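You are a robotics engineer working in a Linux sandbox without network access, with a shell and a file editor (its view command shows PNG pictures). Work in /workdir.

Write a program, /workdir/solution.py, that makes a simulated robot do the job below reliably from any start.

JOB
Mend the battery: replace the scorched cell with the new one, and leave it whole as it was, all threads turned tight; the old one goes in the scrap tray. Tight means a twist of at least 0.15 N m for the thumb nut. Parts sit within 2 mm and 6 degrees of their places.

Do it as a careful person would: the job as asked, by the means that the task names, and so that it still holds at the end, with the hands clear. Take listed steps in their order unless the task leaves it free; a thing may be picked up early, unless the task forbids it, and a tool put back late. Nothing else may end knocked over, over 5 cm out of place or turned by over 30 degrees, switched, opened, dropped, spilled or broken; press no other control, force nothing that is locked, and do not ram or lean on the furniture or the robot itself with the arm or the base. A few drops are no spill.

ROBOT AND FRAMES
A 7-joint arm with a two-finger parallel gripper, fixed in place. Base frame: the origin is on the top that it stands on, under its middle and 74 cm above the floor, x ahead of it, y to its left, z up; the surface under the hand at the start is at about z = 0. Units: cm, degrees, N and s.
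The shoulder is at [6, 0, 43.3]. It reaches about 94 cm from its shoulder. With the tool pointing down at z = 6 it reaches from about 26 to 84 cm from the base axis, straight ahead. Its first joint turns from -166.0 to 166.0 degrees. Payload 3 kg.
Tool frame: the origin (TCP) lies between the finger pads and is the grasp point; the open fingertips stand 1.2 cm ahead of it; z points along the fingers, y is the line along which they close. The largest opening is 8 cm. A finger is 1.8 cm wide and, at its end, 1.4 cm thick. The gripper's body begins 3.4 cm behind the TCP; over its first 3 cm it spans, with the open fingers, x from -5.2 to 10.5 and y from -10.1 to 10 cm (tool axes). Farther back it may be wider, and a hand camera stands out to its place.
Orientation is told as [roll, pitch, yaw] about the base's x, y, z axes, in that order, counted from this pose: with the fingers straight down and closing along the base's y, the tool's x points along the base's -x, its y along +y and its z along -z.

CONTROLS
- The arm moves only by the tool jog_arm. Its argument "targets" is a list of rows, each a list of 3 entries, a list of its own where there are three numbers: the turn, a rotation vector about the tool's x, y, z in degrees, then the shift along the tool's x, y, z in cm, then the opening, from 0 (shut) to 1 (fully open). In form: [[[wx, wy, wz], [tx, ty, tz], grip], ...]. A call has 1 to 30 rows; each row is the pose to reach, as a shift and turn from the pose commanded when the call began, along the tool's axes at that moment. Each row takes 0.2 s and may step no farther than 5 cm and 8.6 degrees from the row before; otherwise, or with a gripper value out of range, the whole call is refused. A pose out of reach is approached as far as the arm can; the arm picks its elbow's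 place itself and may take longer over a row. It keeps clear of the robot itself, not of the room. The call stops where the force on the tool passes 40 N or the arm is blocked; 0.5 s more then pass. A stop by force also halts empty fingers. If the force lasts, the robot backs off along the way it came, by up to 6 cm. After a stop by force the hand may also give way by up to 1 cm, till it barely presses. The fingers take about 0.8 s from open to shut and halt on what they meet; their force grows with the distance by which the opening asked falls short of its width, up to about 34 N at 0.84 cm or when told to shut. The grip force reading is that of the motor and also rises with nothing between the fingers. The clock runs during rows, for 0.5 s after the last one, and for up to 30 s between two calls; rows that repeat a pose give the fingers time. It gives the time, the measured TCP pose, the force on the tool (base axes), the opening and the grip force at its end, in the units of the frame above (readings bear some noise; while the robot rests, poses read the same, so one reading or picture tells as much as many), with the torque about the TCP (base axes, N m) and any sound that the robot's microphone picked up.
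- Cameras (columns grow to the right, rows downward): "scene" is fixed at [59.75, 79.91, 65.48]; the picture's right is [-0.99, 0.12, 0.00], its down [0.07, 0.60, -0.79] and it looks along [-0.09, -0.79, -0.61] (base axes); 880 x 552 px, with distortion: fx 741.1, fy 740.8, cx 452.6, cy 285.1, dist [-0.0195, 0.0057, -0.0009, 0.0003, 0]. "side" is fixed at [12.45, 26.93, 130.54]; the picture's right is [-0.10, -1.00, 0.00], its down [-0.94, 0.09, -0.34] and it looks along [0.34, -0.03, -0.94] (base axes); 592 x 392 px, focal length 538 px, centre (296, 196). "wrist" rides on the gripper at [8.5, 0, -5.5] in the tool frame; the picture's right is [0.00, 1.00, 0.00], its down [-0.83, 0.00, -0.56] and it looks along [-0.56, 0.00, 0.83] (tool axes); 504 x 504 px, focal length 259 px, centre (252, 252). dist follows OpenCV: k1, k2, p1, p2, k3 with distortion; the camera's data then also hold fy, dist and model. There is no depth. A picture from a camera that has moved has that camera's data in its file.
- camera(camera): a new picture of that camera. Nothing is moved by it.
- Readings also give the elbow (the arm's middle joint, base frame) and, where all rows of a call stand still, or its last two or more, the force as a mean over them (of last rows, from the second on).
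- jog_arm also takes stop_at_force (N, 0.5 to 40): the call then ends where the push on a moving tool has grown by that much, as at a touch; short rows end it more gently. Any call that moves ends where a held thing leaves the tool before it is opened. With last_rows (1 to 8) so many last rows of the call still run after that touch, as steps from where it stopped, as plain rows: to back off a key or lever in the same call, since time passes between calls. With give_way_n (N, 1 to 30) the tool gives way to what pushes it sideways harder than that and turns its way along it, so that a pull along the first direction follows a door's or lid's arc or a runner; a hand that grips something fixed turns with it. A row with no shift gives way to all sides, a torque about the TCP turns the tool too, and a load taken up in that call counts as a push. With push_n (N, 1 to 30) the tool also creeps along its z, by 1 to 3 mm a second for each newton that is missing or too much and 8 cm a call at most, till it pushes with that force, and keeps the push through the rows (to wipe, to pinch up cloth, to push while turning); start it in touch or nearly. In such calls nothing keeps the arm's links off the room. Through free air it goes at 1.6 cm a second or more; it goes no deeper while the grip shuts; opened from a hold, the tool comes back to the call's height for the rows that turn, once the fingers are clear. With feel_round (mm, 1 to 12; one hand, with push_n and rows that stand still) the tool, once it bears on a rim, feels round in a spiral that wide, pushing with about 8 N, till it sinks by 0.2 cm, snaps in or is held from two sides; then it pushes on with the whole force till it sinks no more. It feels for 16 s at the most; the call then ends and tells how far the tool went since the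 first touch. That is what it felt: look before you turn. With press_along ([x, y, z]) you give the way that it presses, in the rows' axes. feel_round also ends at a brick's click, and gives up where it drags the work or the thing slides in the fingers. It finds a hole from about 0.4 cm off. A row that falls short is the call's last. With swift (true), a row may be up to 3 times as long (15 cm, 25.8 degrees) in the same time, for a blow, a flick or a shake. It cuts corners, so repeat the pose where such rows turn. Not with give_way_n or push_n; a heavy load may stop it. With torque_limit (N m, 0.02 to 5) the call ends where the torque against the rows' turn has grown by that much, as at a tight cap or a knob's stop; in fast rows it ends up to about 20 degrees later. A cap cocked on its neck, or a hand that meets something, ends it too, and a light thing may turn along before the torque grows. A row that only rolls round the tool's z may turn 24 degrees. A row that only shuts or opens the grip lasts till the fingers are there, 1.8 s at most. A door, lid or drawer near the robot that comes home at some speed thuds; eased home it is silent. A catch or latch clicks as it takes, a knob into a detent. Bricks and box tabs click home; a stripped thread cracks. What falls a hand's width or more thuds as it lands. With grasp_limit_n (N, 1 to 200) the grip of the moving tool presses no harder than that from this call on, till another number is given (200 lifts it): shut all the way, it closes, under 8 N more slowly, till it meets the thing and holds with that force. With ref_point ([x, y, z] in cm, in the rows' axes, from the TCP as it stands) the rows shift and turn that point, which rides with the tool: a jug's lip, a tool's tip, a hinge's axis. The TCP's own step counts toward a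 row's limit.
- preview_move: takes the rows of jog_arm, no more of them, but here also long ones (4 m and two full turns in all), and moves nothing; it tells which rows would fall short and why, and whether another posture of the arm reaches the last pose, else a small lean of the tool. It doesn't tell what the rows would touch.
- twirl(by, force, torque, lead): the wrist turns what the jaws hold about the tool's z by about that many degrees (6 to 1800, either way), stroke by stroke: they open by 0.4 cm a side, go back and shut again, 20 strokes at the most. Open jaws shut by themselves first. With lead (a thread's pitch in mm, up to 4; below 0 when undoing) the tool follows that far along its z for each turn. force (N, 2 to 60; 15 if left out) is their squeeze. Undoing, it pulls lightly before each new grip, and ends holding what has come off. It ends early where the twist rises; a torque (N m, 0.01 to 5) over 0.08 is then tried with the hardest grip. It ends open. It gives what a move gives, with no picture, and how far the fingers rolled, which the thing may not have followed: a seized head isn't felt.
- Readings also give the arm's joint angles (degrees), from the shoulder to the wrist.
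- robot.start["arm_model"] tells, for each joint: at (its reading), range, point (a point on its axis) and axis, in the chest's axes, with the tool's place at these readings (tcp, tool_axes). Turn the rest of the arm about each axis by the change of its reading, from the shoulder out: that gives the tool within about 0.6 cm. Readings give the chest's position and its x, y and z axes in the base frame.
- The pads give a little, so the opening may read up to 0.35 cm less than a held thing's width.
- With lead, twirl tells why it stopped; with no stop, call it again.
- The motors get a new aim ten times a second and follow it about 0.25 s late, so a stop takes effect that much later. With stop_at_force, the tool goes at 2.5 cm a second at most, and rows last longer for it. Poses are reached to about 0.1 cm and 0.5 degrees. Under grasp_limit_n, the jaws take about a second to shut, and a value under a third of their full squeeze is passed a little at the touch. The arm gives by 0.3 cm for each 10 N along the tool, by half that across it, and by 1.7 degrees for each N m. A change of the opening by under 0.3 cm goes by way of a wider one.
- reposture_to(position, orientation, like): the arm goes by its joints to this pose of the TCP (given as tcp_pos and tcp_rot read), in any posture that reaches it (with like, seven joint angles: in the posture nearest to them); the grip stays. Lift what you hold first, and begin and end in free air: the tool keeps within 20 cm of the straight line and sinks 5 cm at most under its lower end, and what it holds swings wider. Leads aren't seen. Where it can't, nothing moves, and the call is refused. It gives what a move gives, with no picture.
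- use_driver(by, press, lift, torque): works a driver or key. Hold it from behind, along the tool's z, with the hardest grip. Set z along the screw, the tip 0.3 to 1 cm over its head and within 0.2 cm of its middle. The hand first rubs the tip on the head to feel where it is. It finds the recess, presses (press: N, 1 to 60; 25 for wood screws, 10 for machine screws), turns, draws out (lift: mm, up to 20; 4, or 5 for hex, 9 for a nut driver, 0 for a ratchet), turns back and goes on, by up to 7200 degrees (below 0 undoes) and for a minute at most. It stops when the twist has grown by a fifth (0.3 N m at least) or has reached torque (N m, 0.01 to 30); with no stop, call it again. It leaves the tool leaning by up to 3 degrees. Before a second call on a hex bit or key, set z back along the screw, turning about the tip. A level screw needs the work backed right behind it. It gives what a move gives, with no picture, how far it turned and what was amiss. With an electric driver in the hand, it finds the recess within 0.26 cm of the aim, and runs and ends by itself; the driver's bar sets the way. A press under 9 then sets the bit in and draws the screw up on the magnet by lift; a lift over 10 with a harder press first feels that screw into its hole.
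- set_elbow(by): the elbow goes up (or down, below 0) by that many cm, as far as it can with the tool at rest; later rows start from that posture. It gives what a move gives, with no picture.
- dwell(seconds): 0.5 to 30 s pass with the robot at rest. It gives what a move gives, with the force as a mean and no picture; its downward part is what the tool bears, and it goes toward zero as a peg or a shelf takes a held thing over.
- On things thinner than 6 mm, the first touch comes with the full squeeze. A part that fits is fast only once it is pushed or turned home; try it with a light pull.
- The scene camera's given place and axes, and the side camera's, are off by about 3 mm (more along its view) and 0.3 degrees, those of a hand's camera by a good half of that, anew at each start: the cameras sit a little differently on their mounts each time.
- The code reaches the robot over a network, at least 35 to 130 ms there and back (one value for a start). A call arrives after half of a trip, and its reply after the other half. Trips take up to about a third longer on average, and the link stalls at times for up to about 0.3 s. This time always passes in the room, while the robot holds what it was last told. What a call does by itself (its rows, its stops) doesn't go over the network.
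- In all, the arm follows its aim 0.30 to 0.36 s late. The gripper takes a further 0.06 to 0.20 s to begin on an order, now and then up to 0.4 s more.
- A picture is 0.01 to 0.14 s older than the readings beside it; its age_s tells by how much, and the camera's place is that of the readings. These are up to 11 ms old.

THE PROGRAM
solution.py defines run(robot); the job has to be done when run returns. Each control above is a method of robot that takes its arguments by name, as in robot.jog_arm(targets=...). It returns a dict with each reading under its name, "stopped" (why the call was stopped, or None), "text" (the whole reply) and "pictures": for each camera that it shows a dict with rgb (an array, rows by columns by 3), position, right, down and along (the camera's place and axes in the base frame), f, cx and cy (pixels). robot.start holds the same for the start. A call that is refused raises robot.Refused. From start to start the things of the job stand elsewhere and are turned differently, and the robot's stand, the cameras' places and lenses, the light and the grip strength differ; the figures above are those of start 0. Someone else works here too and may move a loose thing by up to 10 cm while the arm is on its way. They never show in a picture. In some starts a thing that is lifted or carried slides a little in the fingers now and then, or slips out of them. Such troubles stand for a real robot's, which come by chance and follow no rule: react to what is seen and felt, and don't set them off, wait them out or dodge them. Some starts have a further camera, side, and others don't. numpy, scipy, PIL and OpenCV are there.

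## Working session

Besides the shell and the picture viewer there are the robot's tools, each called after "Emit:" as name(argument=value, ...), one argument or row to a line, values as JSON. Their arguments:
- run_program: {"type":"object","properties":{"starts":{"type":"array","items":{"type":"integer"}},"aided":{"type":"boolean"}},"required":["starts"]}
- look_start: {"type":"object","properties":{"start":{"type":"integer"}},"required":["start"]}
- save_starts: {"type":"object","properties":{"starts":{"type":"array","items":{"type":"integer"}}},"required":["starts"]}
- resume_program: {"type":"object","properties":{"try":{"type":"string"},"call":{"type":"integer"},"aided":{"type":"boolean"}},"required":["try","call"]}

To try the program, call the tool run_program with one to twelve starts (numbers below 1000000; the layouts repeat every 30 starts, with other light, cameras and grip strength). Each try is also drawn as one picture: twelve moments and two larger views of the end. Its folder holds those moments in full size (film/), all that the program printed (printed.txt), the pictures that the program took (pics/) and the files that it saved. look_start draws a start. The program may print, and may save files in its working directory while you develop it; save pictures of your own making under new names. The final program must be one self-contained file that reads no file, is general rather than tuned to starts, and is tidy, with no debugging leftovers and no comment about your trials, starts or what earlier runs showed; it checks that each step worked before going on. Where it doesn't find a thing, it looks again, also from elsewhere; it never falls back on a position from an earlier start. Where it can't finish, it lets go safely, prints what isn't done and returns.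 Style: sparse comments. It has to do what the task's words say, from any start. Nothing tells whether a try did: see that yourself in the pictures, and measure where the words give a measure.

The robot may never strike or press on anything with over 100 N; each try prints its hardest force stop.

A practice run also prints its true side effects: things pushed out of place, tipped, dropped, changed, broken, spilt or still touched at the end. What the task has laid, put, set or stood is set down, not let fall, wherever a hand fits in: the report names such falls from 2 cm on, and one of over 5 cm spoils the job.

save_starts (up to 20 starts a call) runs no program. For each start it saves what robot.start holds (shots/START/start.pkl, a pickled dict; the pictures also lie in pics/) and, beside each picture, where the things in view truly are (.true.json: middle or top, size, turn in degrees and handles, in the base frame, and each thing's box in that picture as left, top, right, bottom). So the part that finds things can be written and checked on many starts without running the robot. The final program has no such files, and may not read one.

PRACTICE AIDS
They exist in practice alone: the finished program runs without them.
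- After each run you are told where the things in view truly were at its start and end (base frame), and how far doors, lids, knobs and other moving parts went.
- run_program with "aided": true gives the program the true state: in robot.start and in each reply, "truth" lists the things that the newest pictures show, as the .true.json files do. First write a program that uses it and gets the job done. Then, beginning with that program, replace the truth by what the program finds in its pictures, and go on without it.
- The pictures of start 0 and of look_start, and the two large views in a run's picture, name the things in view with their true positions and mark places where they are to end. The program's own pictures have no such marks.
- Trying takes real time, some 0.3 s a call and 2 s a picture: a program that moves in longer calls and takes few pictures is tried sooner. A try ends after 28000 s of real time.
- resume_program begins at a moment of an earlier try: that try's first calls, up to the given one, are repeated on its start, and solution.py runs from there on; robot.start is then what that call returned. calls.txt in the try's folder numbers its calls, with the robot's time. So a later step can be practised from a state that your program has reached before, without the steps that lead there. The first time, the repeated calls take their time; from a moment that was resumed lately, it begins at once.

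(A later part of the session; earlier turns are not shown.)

```bash
cd /workdir && wc -l src/*.py && cat src/a_geometry.py src/c_arm.py
```

```text
  197 src/a_geometry.py
  348 src/b_vision.py
  213 src/c_arm.py
  373 src/d_bench.py
  338 src/e_hand.py
  322 src/f_job.py
   94 src/z_dev.py
 1885 total
"""Mend the battery pack: open it, swap the scorched cell for the new one, and close it tight.

Lengths are in cm and angles in degrees. A pose is a 4 x 4 matrix in the base frame.
"""
import copy
import itertools
from collections import namedtuple
from contextlib import suppress
from functools import lru_cache

import cv2
import numpy as np
from scipy.spatial import cKDTree
from scipy.spatial.transform import Rotation

# ---------------------------------------------------------------- geometry

X, Y, Z = np.eye(3)
CORNERS = np.array(list(itertools.product((-1.0, 1.0), repeat=3)))
norm = np.linalg.norm


def pose(at=(0, 0, 0), turn=(0, 0, 0)):
    out = np.eye(4)
    out[:3, :3] = cv2.Rodrigues(np.radians(np.array(turn, float)))[0]
    out[:3, 3] = at
    return out


def inverse(t):
    out = np.eye(4)
    out[:3, :3] = t[:3, :3].T
    out[:3, 3] = -t[:3, :3].T @ t[:3, 3]
    return out


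def apply(t, points):
    return np.asarray(points, float) @ t[:3, :3].T + t[:3, 3]


def turn_of(t):
    return Rotation.from_matrix(t[:3, :3]).as_rotvec(degrees=True)


def moved(t, shift=(0, 0, 0), turn=(0, 0, 0)):
    """The pose shifted along the base's axes and turned about its own origin."""
    out = pose(turn=turn) @ t
    out[:3, 3] = t[:3, 3] + shift
    return out


def at_height(t, z):
    return moved(t, (z - t[2, 3]) * Z)


def angle(a, b):
    return np.degrees(np.arctan2(norm(np.cross(a, b)), np.dot(a, b)))


def swing(a, b):
    """The shortest turn from direction a to direction b."""
    axis = np.cross(a, b)
    return axis / max(norm(axis), 1e-9) * angle(a, b)


def bearing(v):
    return np.degrees(np.arctan2(v[1], v[0]))


def circle(n):
    a = np.arange(n) * 2 * np.pi / n
    return np.stack([np.cos(a), np.sin(a), 0 * a], 1)


# ---------------------------------------------------------------- shapes

Solid = namedtuple("Solid", "round at half colour")


def box(at, half, colour=None):
    return Solid(False, np.array(at, float), np.array(half, float), colour)


def rod(at, radius, half, colour=None):
    return Solid(True, np.array(at, float), np.array([radius, radius, half], float), colour)


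BOARD_TOP, BOARD_HALF = 1.4, np.array([33.0, 16.5])
STUD_X, WELL_PITCH, HOLDER_TOP = 6.22, 2.15, 3.8
TRAY_FLOOR = 1.8
CELL_ENDS = [rod((0, 0, s * 3.21), 0.91, 0.04) for s in (-1, 1)]

SHAPES = {
    "jig": [box((0, 0, 2.02), (8.27, 2.77, 0.62), "beige")],
    "holder": [box((0, 0, 3.2), (7.42, 1.9, 0.6))] + [part for x in (-STUD_X, STUD_X) for part in (
        rod((x, 0, 7.05), 0.24, 3.25), rod((x, 0, 10.7), 0.25, 0.4, "steel"), rod((x, 0, 11.15), 0.16, 0.05, "steel"))],
    "cell": [rod((0, 0, 0), 0.91, 3.25, "green")],
    "new cell": [rod((0, 0, 0), 0.91, 3.25, "blue")] + CELL_ENDS,
    "old cell": [rod((0, 0, 0), 0.91, 3.25, "burnt")] + CELL_ENDS,
    "plate": [box((0, 0, 0), (6.83, 1.2, 0.03), "green"), box((0, 0, 0.6), (1.4, 0.8, 0.57), "pale"),
              box((0, 0, -0.08), (6.7, 1.1, 0.05))],
    "cover": [box((0, 0, 0), (7.42, 1.89, 3.25), "beige")],
    "nut": [rod((0, 0, 0.235), 1.145, 0.475, "gold"), rod((0, 0, -0.475), 0.6, 0.235, "gold")],
    "ring": [rod((0, 0, 0), 1.45, 0.7, "beige")],
    "tray": [box((0, 0, -1.1), (5.7, 3.95, 0.2), "red")]
    + [box((0, s * 4.1, 0), (5.7, 0.15, 1.3), "red") for s in (-1, 1)]
    + [box((s * 5.85, 0, 0), (0.15, 3.95, 1.3), "red") for s in (-1, 1)],
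}
HOLES = {
    "nut": [((0, 0, s * 0.71), 0.27) for s in (-1, 1)],
    "plate": [((s * STUD_X, 0, 0.03), 0.33) for s in (-1, 1)],
    "cover": [((s * STUD_X, 0, 3.25), 0.33) for s in (-1, 1)],
}


def hand_shape(opening):
    fingers = [box((0, s * (opening / 2 + y), z), half) for s in (-1, 1) for y, z, half in (
        (0.7, 0.1, (0.92, 0.7, 1.1)), (1.15, -1.6, (1.05, 0.85, 0.7)), (1.45, -3.0, (1.1, 1.35, 0.8)))]
    return fingers + [box((0, 0, -7), (2.3, 10.3, 3.6)), box((-4, 0, -6.3), (1.4, 1.8, 2.4)),
                      box((9.2, 0, -6.6), (2.0, 1.5, 2.1)), box((5, 0, -8.3), (3, 0.8, 1.4)),
                      box((0, 0, -17), (4.8, 4.8, 6.5)), box((0, -6, -13.5), (4.5, 3.5, 2.5))]


def hull_points(solid):
    if solid.round:
        return solid.at + np.vstack([circle(16) + Z, circle(16) - Z]) * solid.half
    return solid.at + CORNERS * solid.half


@lru_cache(None)
def skin(kind):
    """Points about half a centimetre apart all over a shape."""
    out = []
    for s in SHAPES[kind]:
        steps = [np.linspace(-1, 1, int(h / 0.28) + 2) for h in s.half]
        if s.round:
            grid = np.vstack([circle(12) + z * Z for z in steps[2]] + [Z, -Z])
        else:
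            grid = np.stack(np.meshgrid(*steps), -1).reshape(-1, 3)
            grid = grid[abs(grid).max(1) > 0.999]
        out.append(s.at + grid * s.half)
    return np.vstack(out)


class Thing:
    def __init__(self, kind, place, solids=None):
        self.kind, self.pose = kind, place
        self.solids = SHAPES[kind] if solids is None else solids

    @property
    def at(self):
        return self.pose[:3, 3]

    def posed(self, place):
        return Thing(self.kind, place, self.solids)

    def corners(self):
        return apply(self.pose, np.vstack([hull_points(s) for s in self.solids]))

    def points(self):
        return apply(self.pose, skin(self.kind))

    def bottom(self):
        return self.corners()[:, 2].min()

    def distance(self, points):
        """How far the nearest of the points is from the thing; negative inside it."""
        local = apply(inverse(self.pose), points)
        least = np.inf
        for s in self.solids:
            d = abs(local - s.at)
            if s.round:
                d = np.stack([np.hypot(d[:, 0], d[:, 1]), d[:, 2]], 1) - s.half[1:]
            else:
                d = d - s.half
            least = (norm(np.maximum(d, 0), axis=1) + np.minimum(d.max(1), 0)).min(initial=least)
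        return least

    def hides(self, eye, points, margin):
        back = inverse(self.pose)
        eye = apply(back, eye)
        ray = apply(back, points) - eye
        ray[abs(ray) < 1e-9] = 1e-9
        hidden = np.zeros(len(ray), bool)
        for s in self.solids:
            o, half = eye - s.at, s.half + margin
            a, b = (-half - o) / ray, (half - o) / ray
            enter, leave = np.minimum(a, b).max(1), np.maximum(a, b).min(1)
            if s.round:
                q = (ray[:, :2] ** 2).sum(1)
                mid = -(ray[:, :2] @ o[:2]) / q
                root = np.sqrt(np.maximum(mid ** 2 - (o[:2] @ o[:2] - half[0] ** 2) / q, 0))
                enter, leave = np.maximum(enter, mid - root), np.minimum(leave, mid + root)
            hidden |= (enter < leave) & (enter < 1) & (leave > 0)
        return hidden


# ---------------------------------------------------------------- arm

DOWN = pose(turn=180 * Y)
SHOULDER = np.array([6.0, 0.0, 43.3])
FULL_OPENING = 8.0
YAW_RANGE = 150


class Failure(Exception):
    """The job cannot go on."""


class Setback(Exception):
    """A step did not work and may be tried again."""


def tool_pose(at, yaw, lean=(0, 0, 0)):
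    return pose(at, lean) @ pose(turn=yaw * Z) @ DOWN


def backed(tool, by):
    """The tool pose drawn back upward, along the faces of its pads."""
    way = Z - tool[2, 1] * tool[:3, 1]
    return moved(tool, by * way / norm(way))


def middle_yaw(at):
    return bearing(at - SHOULDER) + 45


def yaw_and_lean(tool):
    lean = swing(-Z, tool[:3, 2])
    yaw, middle = bearing(-(pose(turn=-lean) @ tool)[:3, 0]), middle_yaw(tool[:3, 3])
    return middle + (yaw - middle + 180) % 360 - 180, lean


def polar(tool):
    """Radius, heading and height about the shoulder, then yaw and lean."""
    out = tool[:3, 3] - SHOULDER
    return np.hstack([norm(out[:2]), bearing(out), out[2], *yaw_and_lean(tool)])


def blend(a, b, shares):
    """Tool poses between two others: round the robot, and turning the way that the last joint allows."""
    a, b = polar(a), polar(b)
    return [tool_pose(apply(pose(SHOULDER, v[1] * Z), (v[0], 0, v[2])), v[3], v[4:])
            for v in a + np.outer(shares, b - a)]


def span_between(a, b):
    a, b = polar(a), polar(b)
    d = b - a
    return norm((d[0], np.radians(d[1]) * max(a[0], b[0]), d[2])), abs(d[3]) + norm(d[4:])


def wrist_reach(tool):
    axis = tool[:3, 2]
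    flange = tool[:3, 3] - 20.7 * axis - SHOULDER
    return np.hypot(norm(np.cross(flange, axis)) - 8.8, flange @ axis)


def within_reach(at, near=34.0, far=76.0):
    out = (at - SHOULDER) * (1, 1, 0)
    return at + out * (np.clip(norm(out), near, far) / norm(out) - 1)


class Arm:
    def __init__(self, robot):
        self.robot, self.state = robot, robot.start
        self.model = {key: np.array(value, float) for key, value in robot.start["arm_model"].items()}
        self.chest = pose(robot.start["chest position"])
        self.aim = self.tool
        self.grip = min(1.0, self.opening / FULL_OPENING)
        self.held_width = None

    @property
    def tool(self):
        out = pose(self.state["tcp_pos"])
        out[:3, :3] = Rotation.from_euler("xyz", self.state["tcp_rot"], degrees=True).as_matrix()
        return out @ DOWN

    @property
    def opening(self):
        return self.state["opening"]

    @property
    def joints(self):
        return np.array(self.state["joint angles"])

    def chain(self, joints):
        t, points, axes = self.chest, [], []
        for point, axis, turn in zip(self.model["point"], self.model["axis"], joints - self.model["at"]):
            points.append(apply(t, point))
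            axes.append(t[:3, :3] @ axis)
            t = t @ pose(point, axis * turn) @ pose(-point)
        tool = pose(self.model["tcp"])
        tool[:3, :3] = self.model["tool_axes"].T
        return np.array(points), np.array(axes), t @ tool

    def posture(self, tool):
        """Joint angles for a tool pose with the elbow up, or None."""
        if not 21.3 < wrist_reach(tool) < 70.8:
            return None
        heading = bearing(tool[:3, 3] - SHOULDER)
        joints = np.array([heading, 25, 0, 120, 0, 35, heading - yaw_and_lean(tool)[0]])
        low, high = (self.model["range"] + (3, -3)).T
        ease = np.array([1, 1, 0.1, 1, 0.5, 1, 1])
        for _ in range(40):
            points, axes, now = self.chain(joints)
            miss = np.r_[tool[:3, 3] - now[:3, 3], 30 * np.radians(turn_of(tool @ inverse(now)))]
            if norm(miss) < 0.1:
                return joints
            slopes = np.hstack([np.cross(axes, now[:3, 3] - points), 30 * axes]).T
            step = np.degrees(ease * (slopes.T @ np.linalg.solve(slopes * ease @ slopes.T + np.eye(6), miss)))
            joints = np.clip(joints + step * min(1, 20 / abs(step).max()), low, high)
        return None

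    def links(self, joints, slack=0.0):
        """The arm's links as rods, from the wrist back."""
        points, axes, tool = self.chain(joints)
        shoulder, elbow, wrist, flange = points[[1, 3, 5, 6]]
        hinge, fore, side = axes[3:6]
        spans = [(flange - 17 * tool[:3, 2], flange, 5.5), (wrist - 5 * side, wrist + 13 * side, 5.5),
                 (wrist - 22 * fore + 7 * side, wrist + 9 * side, 4.5), (wrist - 42 * fore, wrist - 18 * fore, 7),
                 (elbow - 12 * hinge, elbow + 12 * hinge, 7), (shoulder, elbow, 12),
                 (shoulder * (1, 1, 0), shoulder + 6 * Z, 11)]
        return [Thing("arm", pose((a + b) / 2, swing(Z, b - a)), [rod((0, 0, 0), radius + slack, norm(b - a) / 2 + slack)])
                for a, b, radius in spans]

    def call(self, control, **arguments):
        try:
            self.state = getattr(self.robot, control)(**arguments)
        except self.robot.Refused as why:
            self.aim = self.tool
            raise Setback(f"the robot refused a move: {why}") from why
        stopped = self.state["stopped"] or ""
        if control in ("twirl", "reposture_to") or stopped or "out of reach" in self.state["text"]:
            self.aim = self.tool
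        if self.held_width and (self.opening < self.held_width - 0.6 or "left the tool" in stopped):
            self.held_width = None
            raise Setback("it slipped out of the fingers")
        return stopped

    def follow(self, path, **options):
        """Runs through the poses; says whether it got to the last one."""
        for first in range(0, len(path), 21):
            part = path[first:first + 21]
            steps = [inverse(self.aim) @ t for t in part]
            self.aim = part[-1]
            self.call("jog_arm", targets=[[turn_of(t).tolist(), t[:3, 3].tolist(), self.grip] for t in steps], **options)
            if self.aim is not part[-1]:
                return False
        return True

    def move(self, tool):
        far, turn = span_between(self.aim, tool)
        rows = int(max(far / (2.5 if self.held_width else 4), turn / 8)) + 1
        shares = [0.25 / rows] + [(i + 0.85) / rows for i in range(rows)] + [1, 1]
        if not self.follow(blend(self.aim, tool, shares)):
            far, turn = span_between(self.tool, tool)
            if self.state["stopped"] or far > 0.4 or turn > 2:
                raise Setback("the arm did not get to its place")

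    def creep(self, tool, force, step=0.5):
        """Moves slowly till it feels a touch; says whether it went all the way without one."""
        far, turn = span_between(self.aim, tool)
        rows = int(max(far / step, turn / 4)) + 1
        return self.follow(blend(self.aim, tool, np.arange(1, rows + 1) / rows), stop_at_force=force)

    def settle(self, tool, point=(0, 0, 0)):
        """Moves to a pose and trims it till the point, given in the tool's axes, is where it should be."""
        self.move(tool)
        for _ in range(3):
            shift, turn = apply(tool, point) - apply(self.tool, point), turn_of(tool @ inverse(self.tool))
            if norm(shift[:2]) < 0.06 and abs(shift[2]) < 0.12 and abs(turn).max() < 0.55:
                return
            self.aim = moved(self.aim, -0.45 * shift, -0.3 * turn)
            self.follow([tool, tool])

    def raise_elbow(self):
        if abs(self.joints[2]) > 28:
            usual = self.posture(self.aim)
            # With the wrist bent backward, raising the elbow would flip the wrist over.
            if usual is not None and usual[5] > 3:
                self.call("set_elbow", by=30)

    def untwist(self):
        """Rolls the hand back from the last joint's stops; takes the usual posture again if the arm has wound up."""
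        self.raise_elbow()
        off = self.joints[6] - self.model["range"][6].mean()
        at, (yaw, lean) = self.aim[:3, 3], yaw_and_lean(self.aim)
        if abs(self.joints[2]) > 85 or norm(lean) < 15 and abs(self.joints[4]) > 100:
            self.follow(blend(self.aim, at_height(self.aim, 42), np.linspace(0.1, 1, 14)))
            at = within_reach(at_height(self.aim, 42)[:3, 3], 42, 50)
            self.call("reposture_to", position=at.tolist(), orientation=[0, 0, middle_yaw(at)],
                      like=self.posture(tool_pose(at, middle_yaw(at))).tolist())
        elif norm(lean) < 15 and abs(off) > 90 and (middle_yaw(at) - yaw) * np.sign(off) % 360 > YAW_RANGE + 15:
            self.follow([self.aim @ pose(turn=-np.sign(off) * 15 * i * Z) for i in range(1, 8)])

    def jaws(self, opening, **options):
        self.grip, self.held_width = min(1.0, opening / FULL_OPENING), None
        self.follow([self.aim], **options)

    def picture(self, camera):
        return self.wrap(camera, self.robot.camera(camera=camera))

    def wrap(self, camera, reply):
        hand = hand_shape(self.opening)
        if camera == "wrist":
            return Picture(reply["pictures"][camera], [Thing("hand", self.tool, hand[:7])])
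        return Picture(reply["pictures"][camera], [Thing("hand", self.tool, hand)] + self.links(self.joints, 2.0))
```

View /workdir/view/a.png

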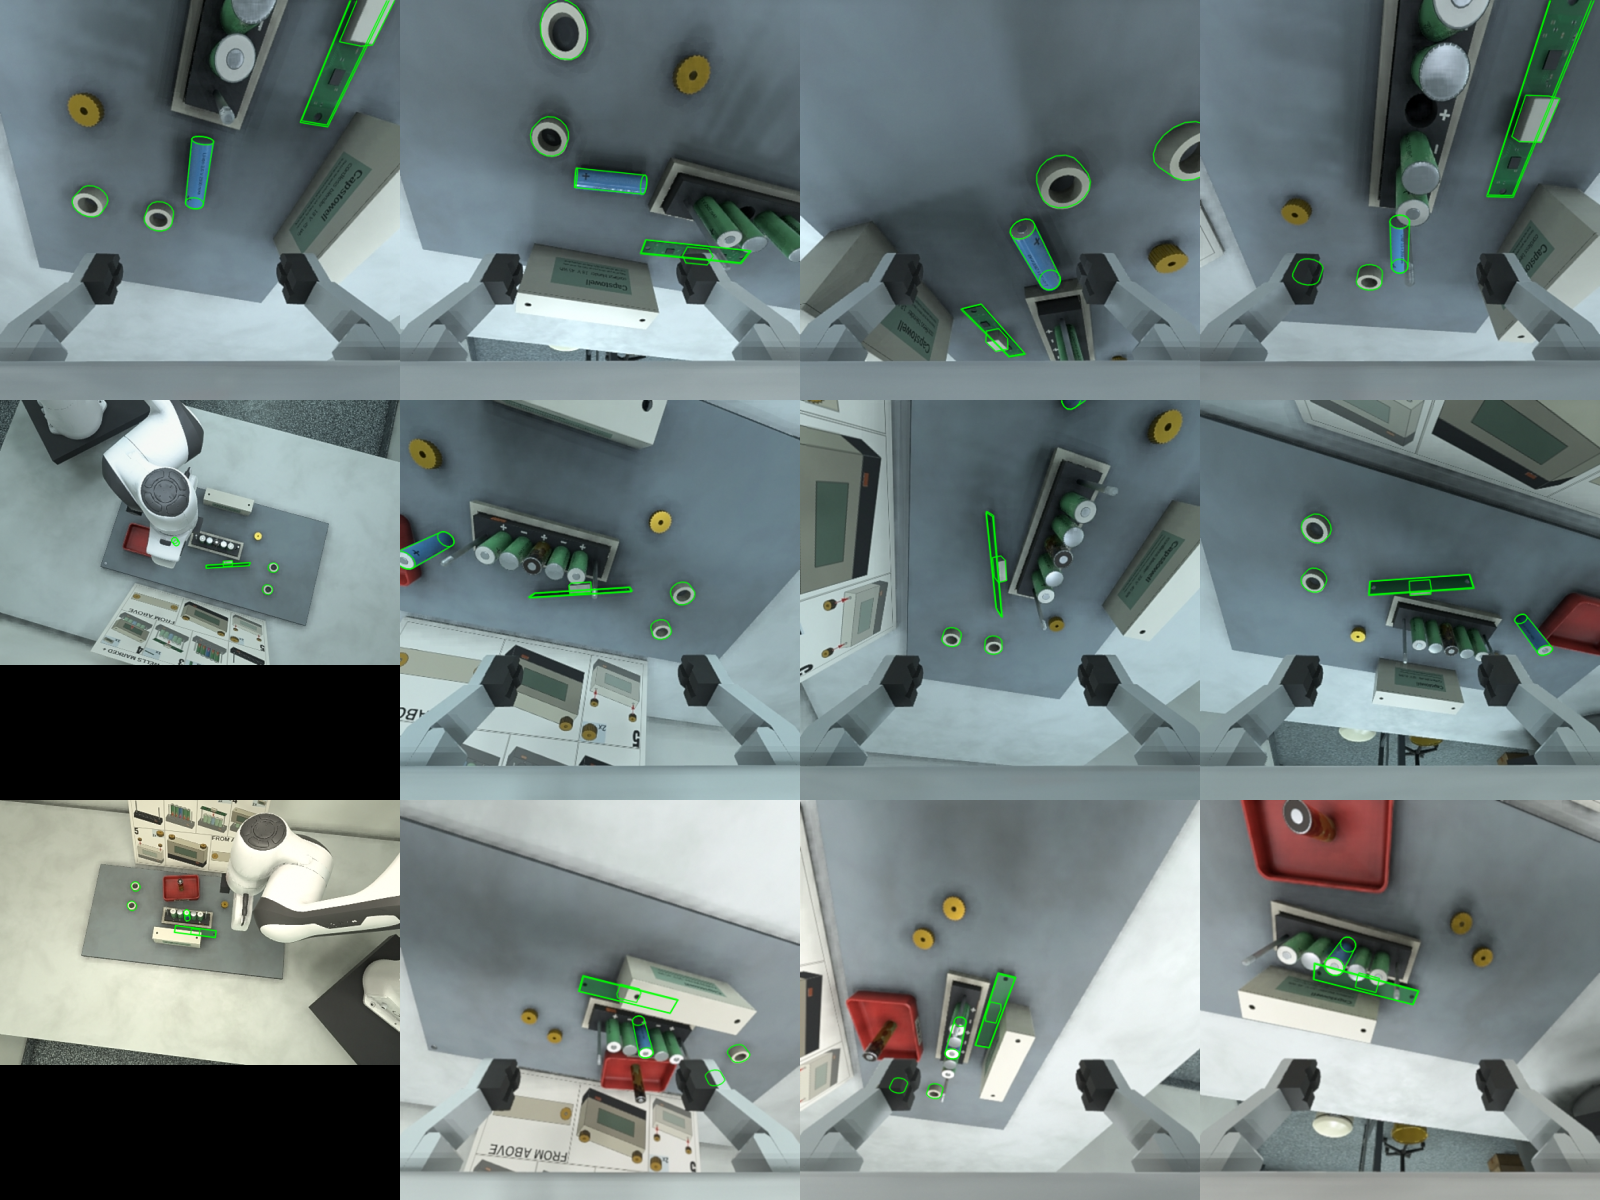

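```bash
cd /workdir && cat src/e_hand.py
```

```text
# ---------------------------------------------------------------- picking and placing

Grip = namedtuple("Grip", "cost at across width depth toe")
Grasp = namedtuple("Grasp", "cost tool grip")

# Where to grip a part, in its own frame. `depth` is how far that point lies ahead of the TCP, and
# `toe` how far the fingertips must stay above the part's lowest point.
BY_ENDS = Grip(60, (0, 0, 0), Z, 6.5, 0.35, 0.15)
GRIPS = {
    "nut": [Grip(0, (0, 0, 0.235), Y, 2.25, 0.485, 0.13)],
    "new cell": [Grip(5 * (2.6 - z), (0, 0, z), Y, 1.82, 0.35, 0.15) for z in (2.6, 1.3, 0, -1.3, -2.6)] + [BY_ENDS],
    "old cell": [Grip(cost, (0, 0, z), Y, 1.82, 0.35, 0.15) for cost, z in enumerate((2.6, 0, -2.6))] + [BY_ENDS],
    "plate": [Grip(0, (0, 0, 0.6), Y, 1.6, 0.82, 0.33), Grip(30, (0, 0, 0.6), X, 2.8, 0.82, 0.33),
              Grip(40, (0, 0, 1.2), X, 2.8, 0.55, 0.33)]
    + [Grip(50, (0, y, 0.52), Z, 1.3, 0.8, 0.15) for y in (-0.4, 0.4)]
    + [Grip(60 + abs(x), (x, 0, 0), Y, 2.4, 0.7, 0.1) for x in (0, -3, 3)],
    "cover": [Grip(3 * abs(x) + 8 * (2 - z), (x, 0, z), Y, 3.8, 0.3, 0.3) for x in (0, -2, 2, -4, 4, -6, 6) for z in (2, -2)]
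    + [Grip(0, (x, y, 0), Z, 6.5, 0.3, 0.3) for x in (-6.9, 6.9) for y in (-1.3, 1.3)],
}
SPARE = 1.3
# Near the board the hand cannot lean far; set down so far short of upright, a part tips the rest of the way.
SHORT_OF_UPRIGHT = {"nut": (0, 25, 52), "plate": (0, 20, 50, 65)}
SINKING, BETWEEN_PADS = (0.02, 0.02, 0.6, 0.2, 0.3, 0.2), (0.3, 0.04, 0.3, 0.5, 6, 0.7)


def on_rim(thing, grip):
    return thing.kind in ROUND and not grip.across[2]


def opening_for(thing, in_hand):
    """How wide the fingers open to let go of a part that is held like this."""
    grip = min(GRIPS[thing.kind], key=lambda g: norm(apply(in_hand, g.at)) - 9 * abs(in_hand[1, :3] @ g.across))
    return grip.width + SPARE


def turning_steps(thing):
    """The part's directions that could point up after one more move, on its way to standing upright."""
    up = thing.pose[2, :3]
    if thing.kind in ROUND:
        aside = up * (1, 1, 0) if abs(up[2]) < 0.98 else thing.pose[1, :3] * (1, 1, 0)
        halfway = [apply(pose(turn=turn * Z), aside / norm(aside)) for turn in range(0, 360, 30) if up[2] < -0.3]
    else:
        halfway = [X, -X] if thing.kind == "cover" and up[2] < 0.3 else []
    steps = [(Z, short) for short in SHORT_OF_UPRIGHT.get(thing.kind, (0,))]
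    steps += [(way, 16 * (thing.kind == "nut")) for way in halfway]
    return [apply(pose(turn=swing(way, up) * short / max(angle(way, up), 1)), way)
            for way, short in steps if 1.3 * short <= angle(way, up) < 125] + [up]


class Hand:
    def __init__(self, bench):
        self.bench, self.arm = bench, bench.arm
        self.as_seen = self.bias = np.eye(4)
        self.making_room_for = None

    # -- planning

    def grasps(self, thing, up):
        """Tool poses that grip the thing as it lies and could set it down with `up` on top, the plainest first."""
        bench, out = self.bench, []
        sky, bottom, points = thing.pose[2, :3], thing.bottom(), thing.points()
        all_round = bearing(sky if abs(sky[2]) < 0.99 else bench.frame[:3, 0] @ thing.pose[:3, :3]) + np.arange(0, 360, 15)
        for grip, spin in [(g, spin) for g in GRIPS[thing.kind] for spin in (all_round if on_rim(thing, g) else (0, 180))]:
            frame = pose(grip.at, swing(Y, grip.across)) @ pose(turn=spin * Z)
            hand = hand_shape(grip.width + SPARE)
            for pitch in range(0, 360, 5 if thing.kind == "nut" else 10) if abs(frame[:3, 1] @ sky) < 0.6 else ():
                local = frame @ pose(turn=pitch * Y) @ DOWN @ pose(-grip.depth * Z)
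                now, later = angle(-local[:3, 2], sky), angle(-local[:3, 2], up)
                if now > 52 or later > 72:
                    continue
                tool = thing.pose @ local
                lift = max(0, bottom + grip.toe - Thing("hand", tool, hand[:6]).bottom())
                tool = moved(tool, lift * Z)
                fingers, body = (Thing("hand", tool, part) for part in (hand[:6], hand[6:]))
                if lift < 0.8 and fingers.distance(points) > 0.05 and body.distance(points) > 0.4:
                    cost = grip.cost + max(now, 0.8 * later) + abs(yaw_and_lean(tool)[0] - bench.yaw) / 20
                    out.append(Grasp(cost + 30 * abs(tool[2, 1]), tool, grip))
        return sorted(out, key=lambda grasp: grasp.cost)

    def choose_grasp(self, thing, up, usable):
        """The plainest grasp that the hand has room for, and whose pose of the part in the hand is usable."""
        bench, grasps = self.bench, self.grasps(thing, up)
        for margin in (0.7, 0.3, 0.12) if thing in bench.loose else (0.2,):
            for grasp in list(grasps):
                if bench.can_lower(grasp.tool, grasp.grip.width + SPARE, thing, margin):
                    if usable(inverse(grasp.tool) @ thing.pose):
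                        return grasp
                    grasps = [other for other in grasps if other is not grasp]
        return None

    def free_places(self, thing):
        """Poses on the board, the handiest first: near, in easy reach, and with little under the way there."""
        bench, out = self.bench, []
        turned = min(yaw_and_lean(self.arm.aim)[0] - bench.yaw, 90)
        clutter = cKDTree(np.vstack([t.points()[:, :2] for t in bench.others(thing)]))
        spine = apply(thing.pose, np.outer(np.linspace(-1, 1, 5), thing.solids[0].half * X))
        for x, y in itertools.product(np.arange(-28, 29, 2.0), np.arange(-13.5, 14, 1.5)):
            at = bench.spot(x, y, 0)
            reach, way = norm((at - SHOULDER)[:2]), (at - thing.at)[:2]
            if not 35 < reach < 75 or abs(x) < 11 and abs(y) < 7:
                continue
            below = clutter.query(spine[:, :2] + np.linspace(0, 1, 12)[:, None, None] * way, distance_upper_bound=2)[0]
            cost = norm(way) * (1 + size(thing) / 3 * np.mean(below.min(1) < 2))
            cost += 3 * max(0, 44 - reach, reach - 68) + max(0, abs(y) - 10)
            # The nuts go behind the pack and the cover to one side, which leaves the front to the plate.
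            in_front = y * bench.front > 0
            cost += 5 * (in_front == (thing.kind == "nut")) + 22 * (in_front and thing.kind != "plate" and abs(x) < 11)
            for other in {bench.new_cell, self.making_room_for} - {thing, None}:
                cost += 1.5 * max(0, 11 + size(other) - norm((at - other.at)[:2]))
            out += [(cost + abs(turn - turned) * (1 + size(thing)) / 90, x, y, turn) for turn in (0, 90, -90, 180)]
        return [bench.frame @ pose((x, y, 0), turn * Z) for _, x, y, turn in sorted(out)]

    @staticmethod
    def holding_at(place, in_hand, up=Z):
        """The tool pose that holds a part at a place with `up` on top, the hand turned as the place is."""
        tool = with_up(up) @ inverse(in_hand)
        return place @ pose(turn=-yaw_and_lean(tool)[0] * Z) @ tool

    def parking(self, thing, in_hand, up):
        """A tool pose that sets the part down on the bare board, or None."""
        bench, opening = self.bench, opening_for(thing, in_hand)
        level = self.holding_at(np.eye(4), in_hand, up)
        level = moved(level, (BOARD_TOP - thing.posed(level @ in_hand).bottom()) * Z)
        levels = [moved(level, z * Z) for z in np.arange(0, 1.35 if thing.kind == "nut" and up[2] < 0 else 0.15, 0.1)]
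        level = next((t for t in levels if bench.clears_ground(bench.frame @ t, opening)), None)
        if level is None:
            return None
        for room, place in itertools.product((2.5, 1.2) if up[2] > 0.8 else (8, 5, 2.5, 1.2), self.free_places(thing)):
            tool = place @ level
            load = thing.posed(tool @ in_hand)
            if (bench.on_board(load.corners(), 1.0).all() and bench.gap(load, [thing]) > room
                    and bench.can_lower(tool, opening, thing, min(0.6 * room, 1.5))):
                return tool
        return None

    # -- picking

    def reach_for(self, thing, up=Z, usable=lambda in_hand: True):
        """Looks at the thing again and brings the open fingers round it. Returns the grasp, or None if there is none."""
        arm, bench = self.arm, self.bench
        for looks_left in (3, 2, 1, 0):
            bench.find_lost()
            grasp = self.choose_grasp(thing, up, usable)
            if grasp is None:
                return None
            above = backed(grasp.tool, 3.5)
            bench.travel(at_height(above, max(OVER_PACK, above[2, 3])))
            pictures = [bench.look()]
            if not (looks_left and bench.recheck(pictures + [bench.look("scene")])):
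                break
        relative = inverse(thing.pose) @ grasp.tool
        arm.jaws(grasp.grip.width + SPARE)
        arm.move(above)
        pictures.append(bench.look())
        place, quality = refine(thing, pictures, bench.others(thing), FLAT, spans=(12, 7, 4, 2.5, 2))
        if thing not in bench.loose:
            place = place if norm(place[:3, 3] - thing.at) < 0.2 else thing.pose
        elif quality < least_quality(thing) or bench.evidence(thing, pictures[1:]).share(place) < 0.55:
            bench.lose(thing)
            raise Setback("it is not where it was")
        thing.pose, tool = place, place @ relative
        if thing.kind == "new cell" and tilt(thing) < 20 and bench.polarity * white_ring(thing, pictures) < -0.5:
            thing.pose = place @ pose(turn=180 * X)
            raise Setback("it stands on its head")
        arm.move(backed(tool, 2.8))
        if not any(arm.creep(backed(tool, 0.1), 4) for _ in range(2)):
            if arm.tool[2, 3] > tool[2, 3] + 0.3:
                if thing in bench.loose:
                    bench.lose(thing)
                raise Setback("the hand met something on its way down")
            tool = at_height(tool, arm.tool[2, 3] + 0.05)
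        arm.settle(tool)
        return grasp

    def pick(self, thing, up=Z, usable=lambda in_hand: True):
        """Grips the thing and lifts it clear; says whether there was a way to."""
        grasp = self.reach_for(thing, up, usable)
        if grasp is None:
            return False
        self.arm.jaws(0)
        self.take(thing, grasp.grip)
        self.lift()
        return True

    def take(self, thing, grip):
        """Notes how a thing that has just been gripped sits in the hand."""
        arm, bench = self.arm, self.bench
        if not -0.45 < arm.opening - grip.width < 0.2:
            arm.jaws(max(arm.opening, grip.width + SPARE))
            bench.lose(thing)
            raise Setback("the fingers did not close on it")
        arm.grip, arm.held_width, bench.held = 0.0, arm.opening, thing
        between = inverse(arm.tool) @ thing.pose @ pose(grip.at)
        if on_rim(thing, grip):
            squared = swing(between[:3, 2], between[:3, 2] * (1, 0, 1))
        else:
            across = between[:3, :3] @ grip.across
            squared = swing(across, across * Y)
        bench.in_hand = moved(between, -between[1, 3] * Y, squared) @ inverse(pose(grip.at))
        thing.pose = arm.tool @ bench.in_hand
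        place, quality = refine(thing, [bench.look()], bench.others(thing), BETWEEN_PADS, arm.tool[:3, :3])
        if quality < 0.6 or thing.kind == "old cell":
            place = thing.pose
        self.as_seen = inverse(arm.tool) @ place
        # One view judges a small round part's distance poorly, so for these only changes of the view count.
        if thing.kind not in ROUND or norm(place[:3, 3] - thing.at) > 0.45:
            bench.in_hand = self.as_seen
        self.bias = bench.in_hand @ inverse(self.as_seen)
        if thing not in bench.loose:
            bench.loose.append(thing)

    def check_load(self):
        """Looks whether the held thing has slid between the pads, and takes the plainest motion that explains it."""
        bench, tool = self.bench, self.arm.tool
        picture, others = bench.look(), bench.others(bench.held)
        seen, evidence = bench.held.posed(tool @ self.as_seen), bench.evidence(bench.held, [picture])
        across = tool[:3, 1]
        level = np.cross(Z, across) / norm(across[:2])
        frame = np.column_stack([level, across, np.cross(level, across)])
        moves = [(0.4 * frame[:, 2], 0 * Z), (0.4 * level, 0 * Z), (0 * Z, 5 * across)]
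        _, best = refine(seen, [picture], others, (0.004, 0.004, 0.004, 0.03, 0.03, 0.03), spans=(2, 2))
        for spread, ways in ((SINKING, 1), (BETWEEN_PADS, 3)):
            _, far = evidence.climb(seen.pose, moves[:ways])
            place, quality = max((refine(seen.posed(start), [picture], others, spread, frame, wide + (7, 4, 2.5, 2))
                                  for start, wide in ((seen.pose, ()), (seen.pose, (24, 16, 10)), (far, (16, 10)))),
                                 key=lambda fit: fit[1])
            if quality > max(best + 0.12, 0.58):
                self.as_seen = inverse(tool) @ place
                bench.in_hand = self.bias @ self.as_seen
            best = max(best, quality)
        bench.held.pose = tool @ bench.in_hand
        return picture

    def lift(self):
        """Draws the load straight up, gently, till it is off the ground and off the pack."""
        arm, bench = self.arm, self.bench
        load = bench.held.posed(arm.tool @ bench.in_hand)
        height = 1.5
        while height < 12 and bench.gap(load.posed(moved(load.pose, height * Z))) < 0.9:
            height += 0.5
        top = moved(arm.aim, height * Z)
        if not any(arm.creep(top, force) for force in (6, 9, 12, 12)):
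            raise Setback("it sticks")

    # -- placing

    def set_down(self, planner):
        """Carries the load to the tool pose that the planner gives, feels for the ground and lets go."""
        arm, bench = self.arm, self.bench
        tool, planned, heights = None, None, []
        for _ in range(10):
            changed = bench.recheck([self.check_load(), bench.look("scene")])
            if tool is None or changed or abs(apply(planned - bench.in_hand, skin(bench.held.kind))).max() > 0.4:
                planned, tool = bench.in_hand, planner(bench.in_hand)
                if tool is None:
                    raise Setback("there is no room to set it down")
                heights = [max(tool[2, 3] + 5, 13), tool[2, 3] + 2.5]
            if not heights:
                break
            bench.travel(at_height(tool, heights.pop(0)))
        else:
            raise Setback("things do not stay where they were")
        if arm.creep(moved(tool, 0.5 * Z), 3) or arm.creep(moved(tool, 0.5 * Z), 3):
            leeway = Thing("hand", tool, hand_shape(0)[6:]).bottom() - BOARD_TOP - 0.3
            arm.creep(moved(tool, -min(1.0, leeway) * Z), 2.5, 0.12)
        if arm.tool[2, 3] > tool[2, 3] + 1.6:
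            raise Setback("something is in the way")
        self.check_load()
        self.let_go()

    def let_go(self):
        arm = self.arm
        self.bench.held = None
        arm.jaws(arm.opening + (SPARE if arm.held_width else 0.4))
        self.rise()

    def rise(self):
        arm = self.arm
        arm.creep(backed(arm.aim, 2.5), 6)
        if arm.aim[2, 3] < OVER_PACK:
            arm.move(at_height(arm.aim, OVER_PACK))

    def park(self, up=Z):
        thing = self.bench.held
        self.set_down(lambda in_hand: self.parking(thing, in_hand, up))
        askew = swing(thing.pose[:3, :3] @ up, Z)
        thing.pose = resting(thing.posed(moved(thing.pose, turn=askew)))
        if max(norm(askew), angle(up, Z), norm(yaw_and_lean(self.arm.aim)[1])) > 7:
            self.bench.lose(thing)

    def shift(self, thing):
        """Moves a part to a free place, turning it as far toward upright as one grasp allows; says whether it could."""
        for up in turning_steps(thing):
            if self.pick(thing, up, lambda in_hand: self.parking(thing, in_hand, up) is not None):
                self.park(up)
                return True
        return False

    def tidy(self, thing):
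        """Shifts a part or, if the hand has no room there, a loose part beside it; says whether it could."""
        def room(part):
            return part.distance(thing.points()) - 1.2 * np.ptp(part.corners()[:, 2])

        beside = [part for part in self.bench.loose if part is not thing and part.kind in GRIPS and room(part) < 2.5]
        self.making_room_for = thing
        return any(self.shift(part) for part in [thing] + sorted(beside, key=room))

    def recover(self):
        """Gets the hand free again after a setback."""
        arm, bench = self.arm, self.bench
        if bench.held and not arm.held_width:
            bench.held.pose = arm.tool @ bench.in_hand
            bench.lose(bench.held)
            bench.held = None
            arm.call("dwell", seconds=3)
        if bench.held:
            self.lift()
            self.check_load()
            rests = turning_steps(bench.held) + RESTS[bench.held.kind]
            self.park(next((up for up in rests if self.parking(bench.held, bench.in_hand, up) is not None), Z))
        else:
            self.rise()

    def give_up(self):
        """Lets go of any load safely and lifts the hand away."""
        arm = self.arm
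        for _ in range(3):
            with suppress(Setback):
                self.recover()
                break
        with suppress(Setback):
            if self.bench.held:
                arm.creep(at_height(arm.aim, 1.5), 3, 0.3)
                self.let_go()
        with suppress(Setback):
            arm.move(at_height(arm.aim, max(28, arm.aim[2, 3])))
```

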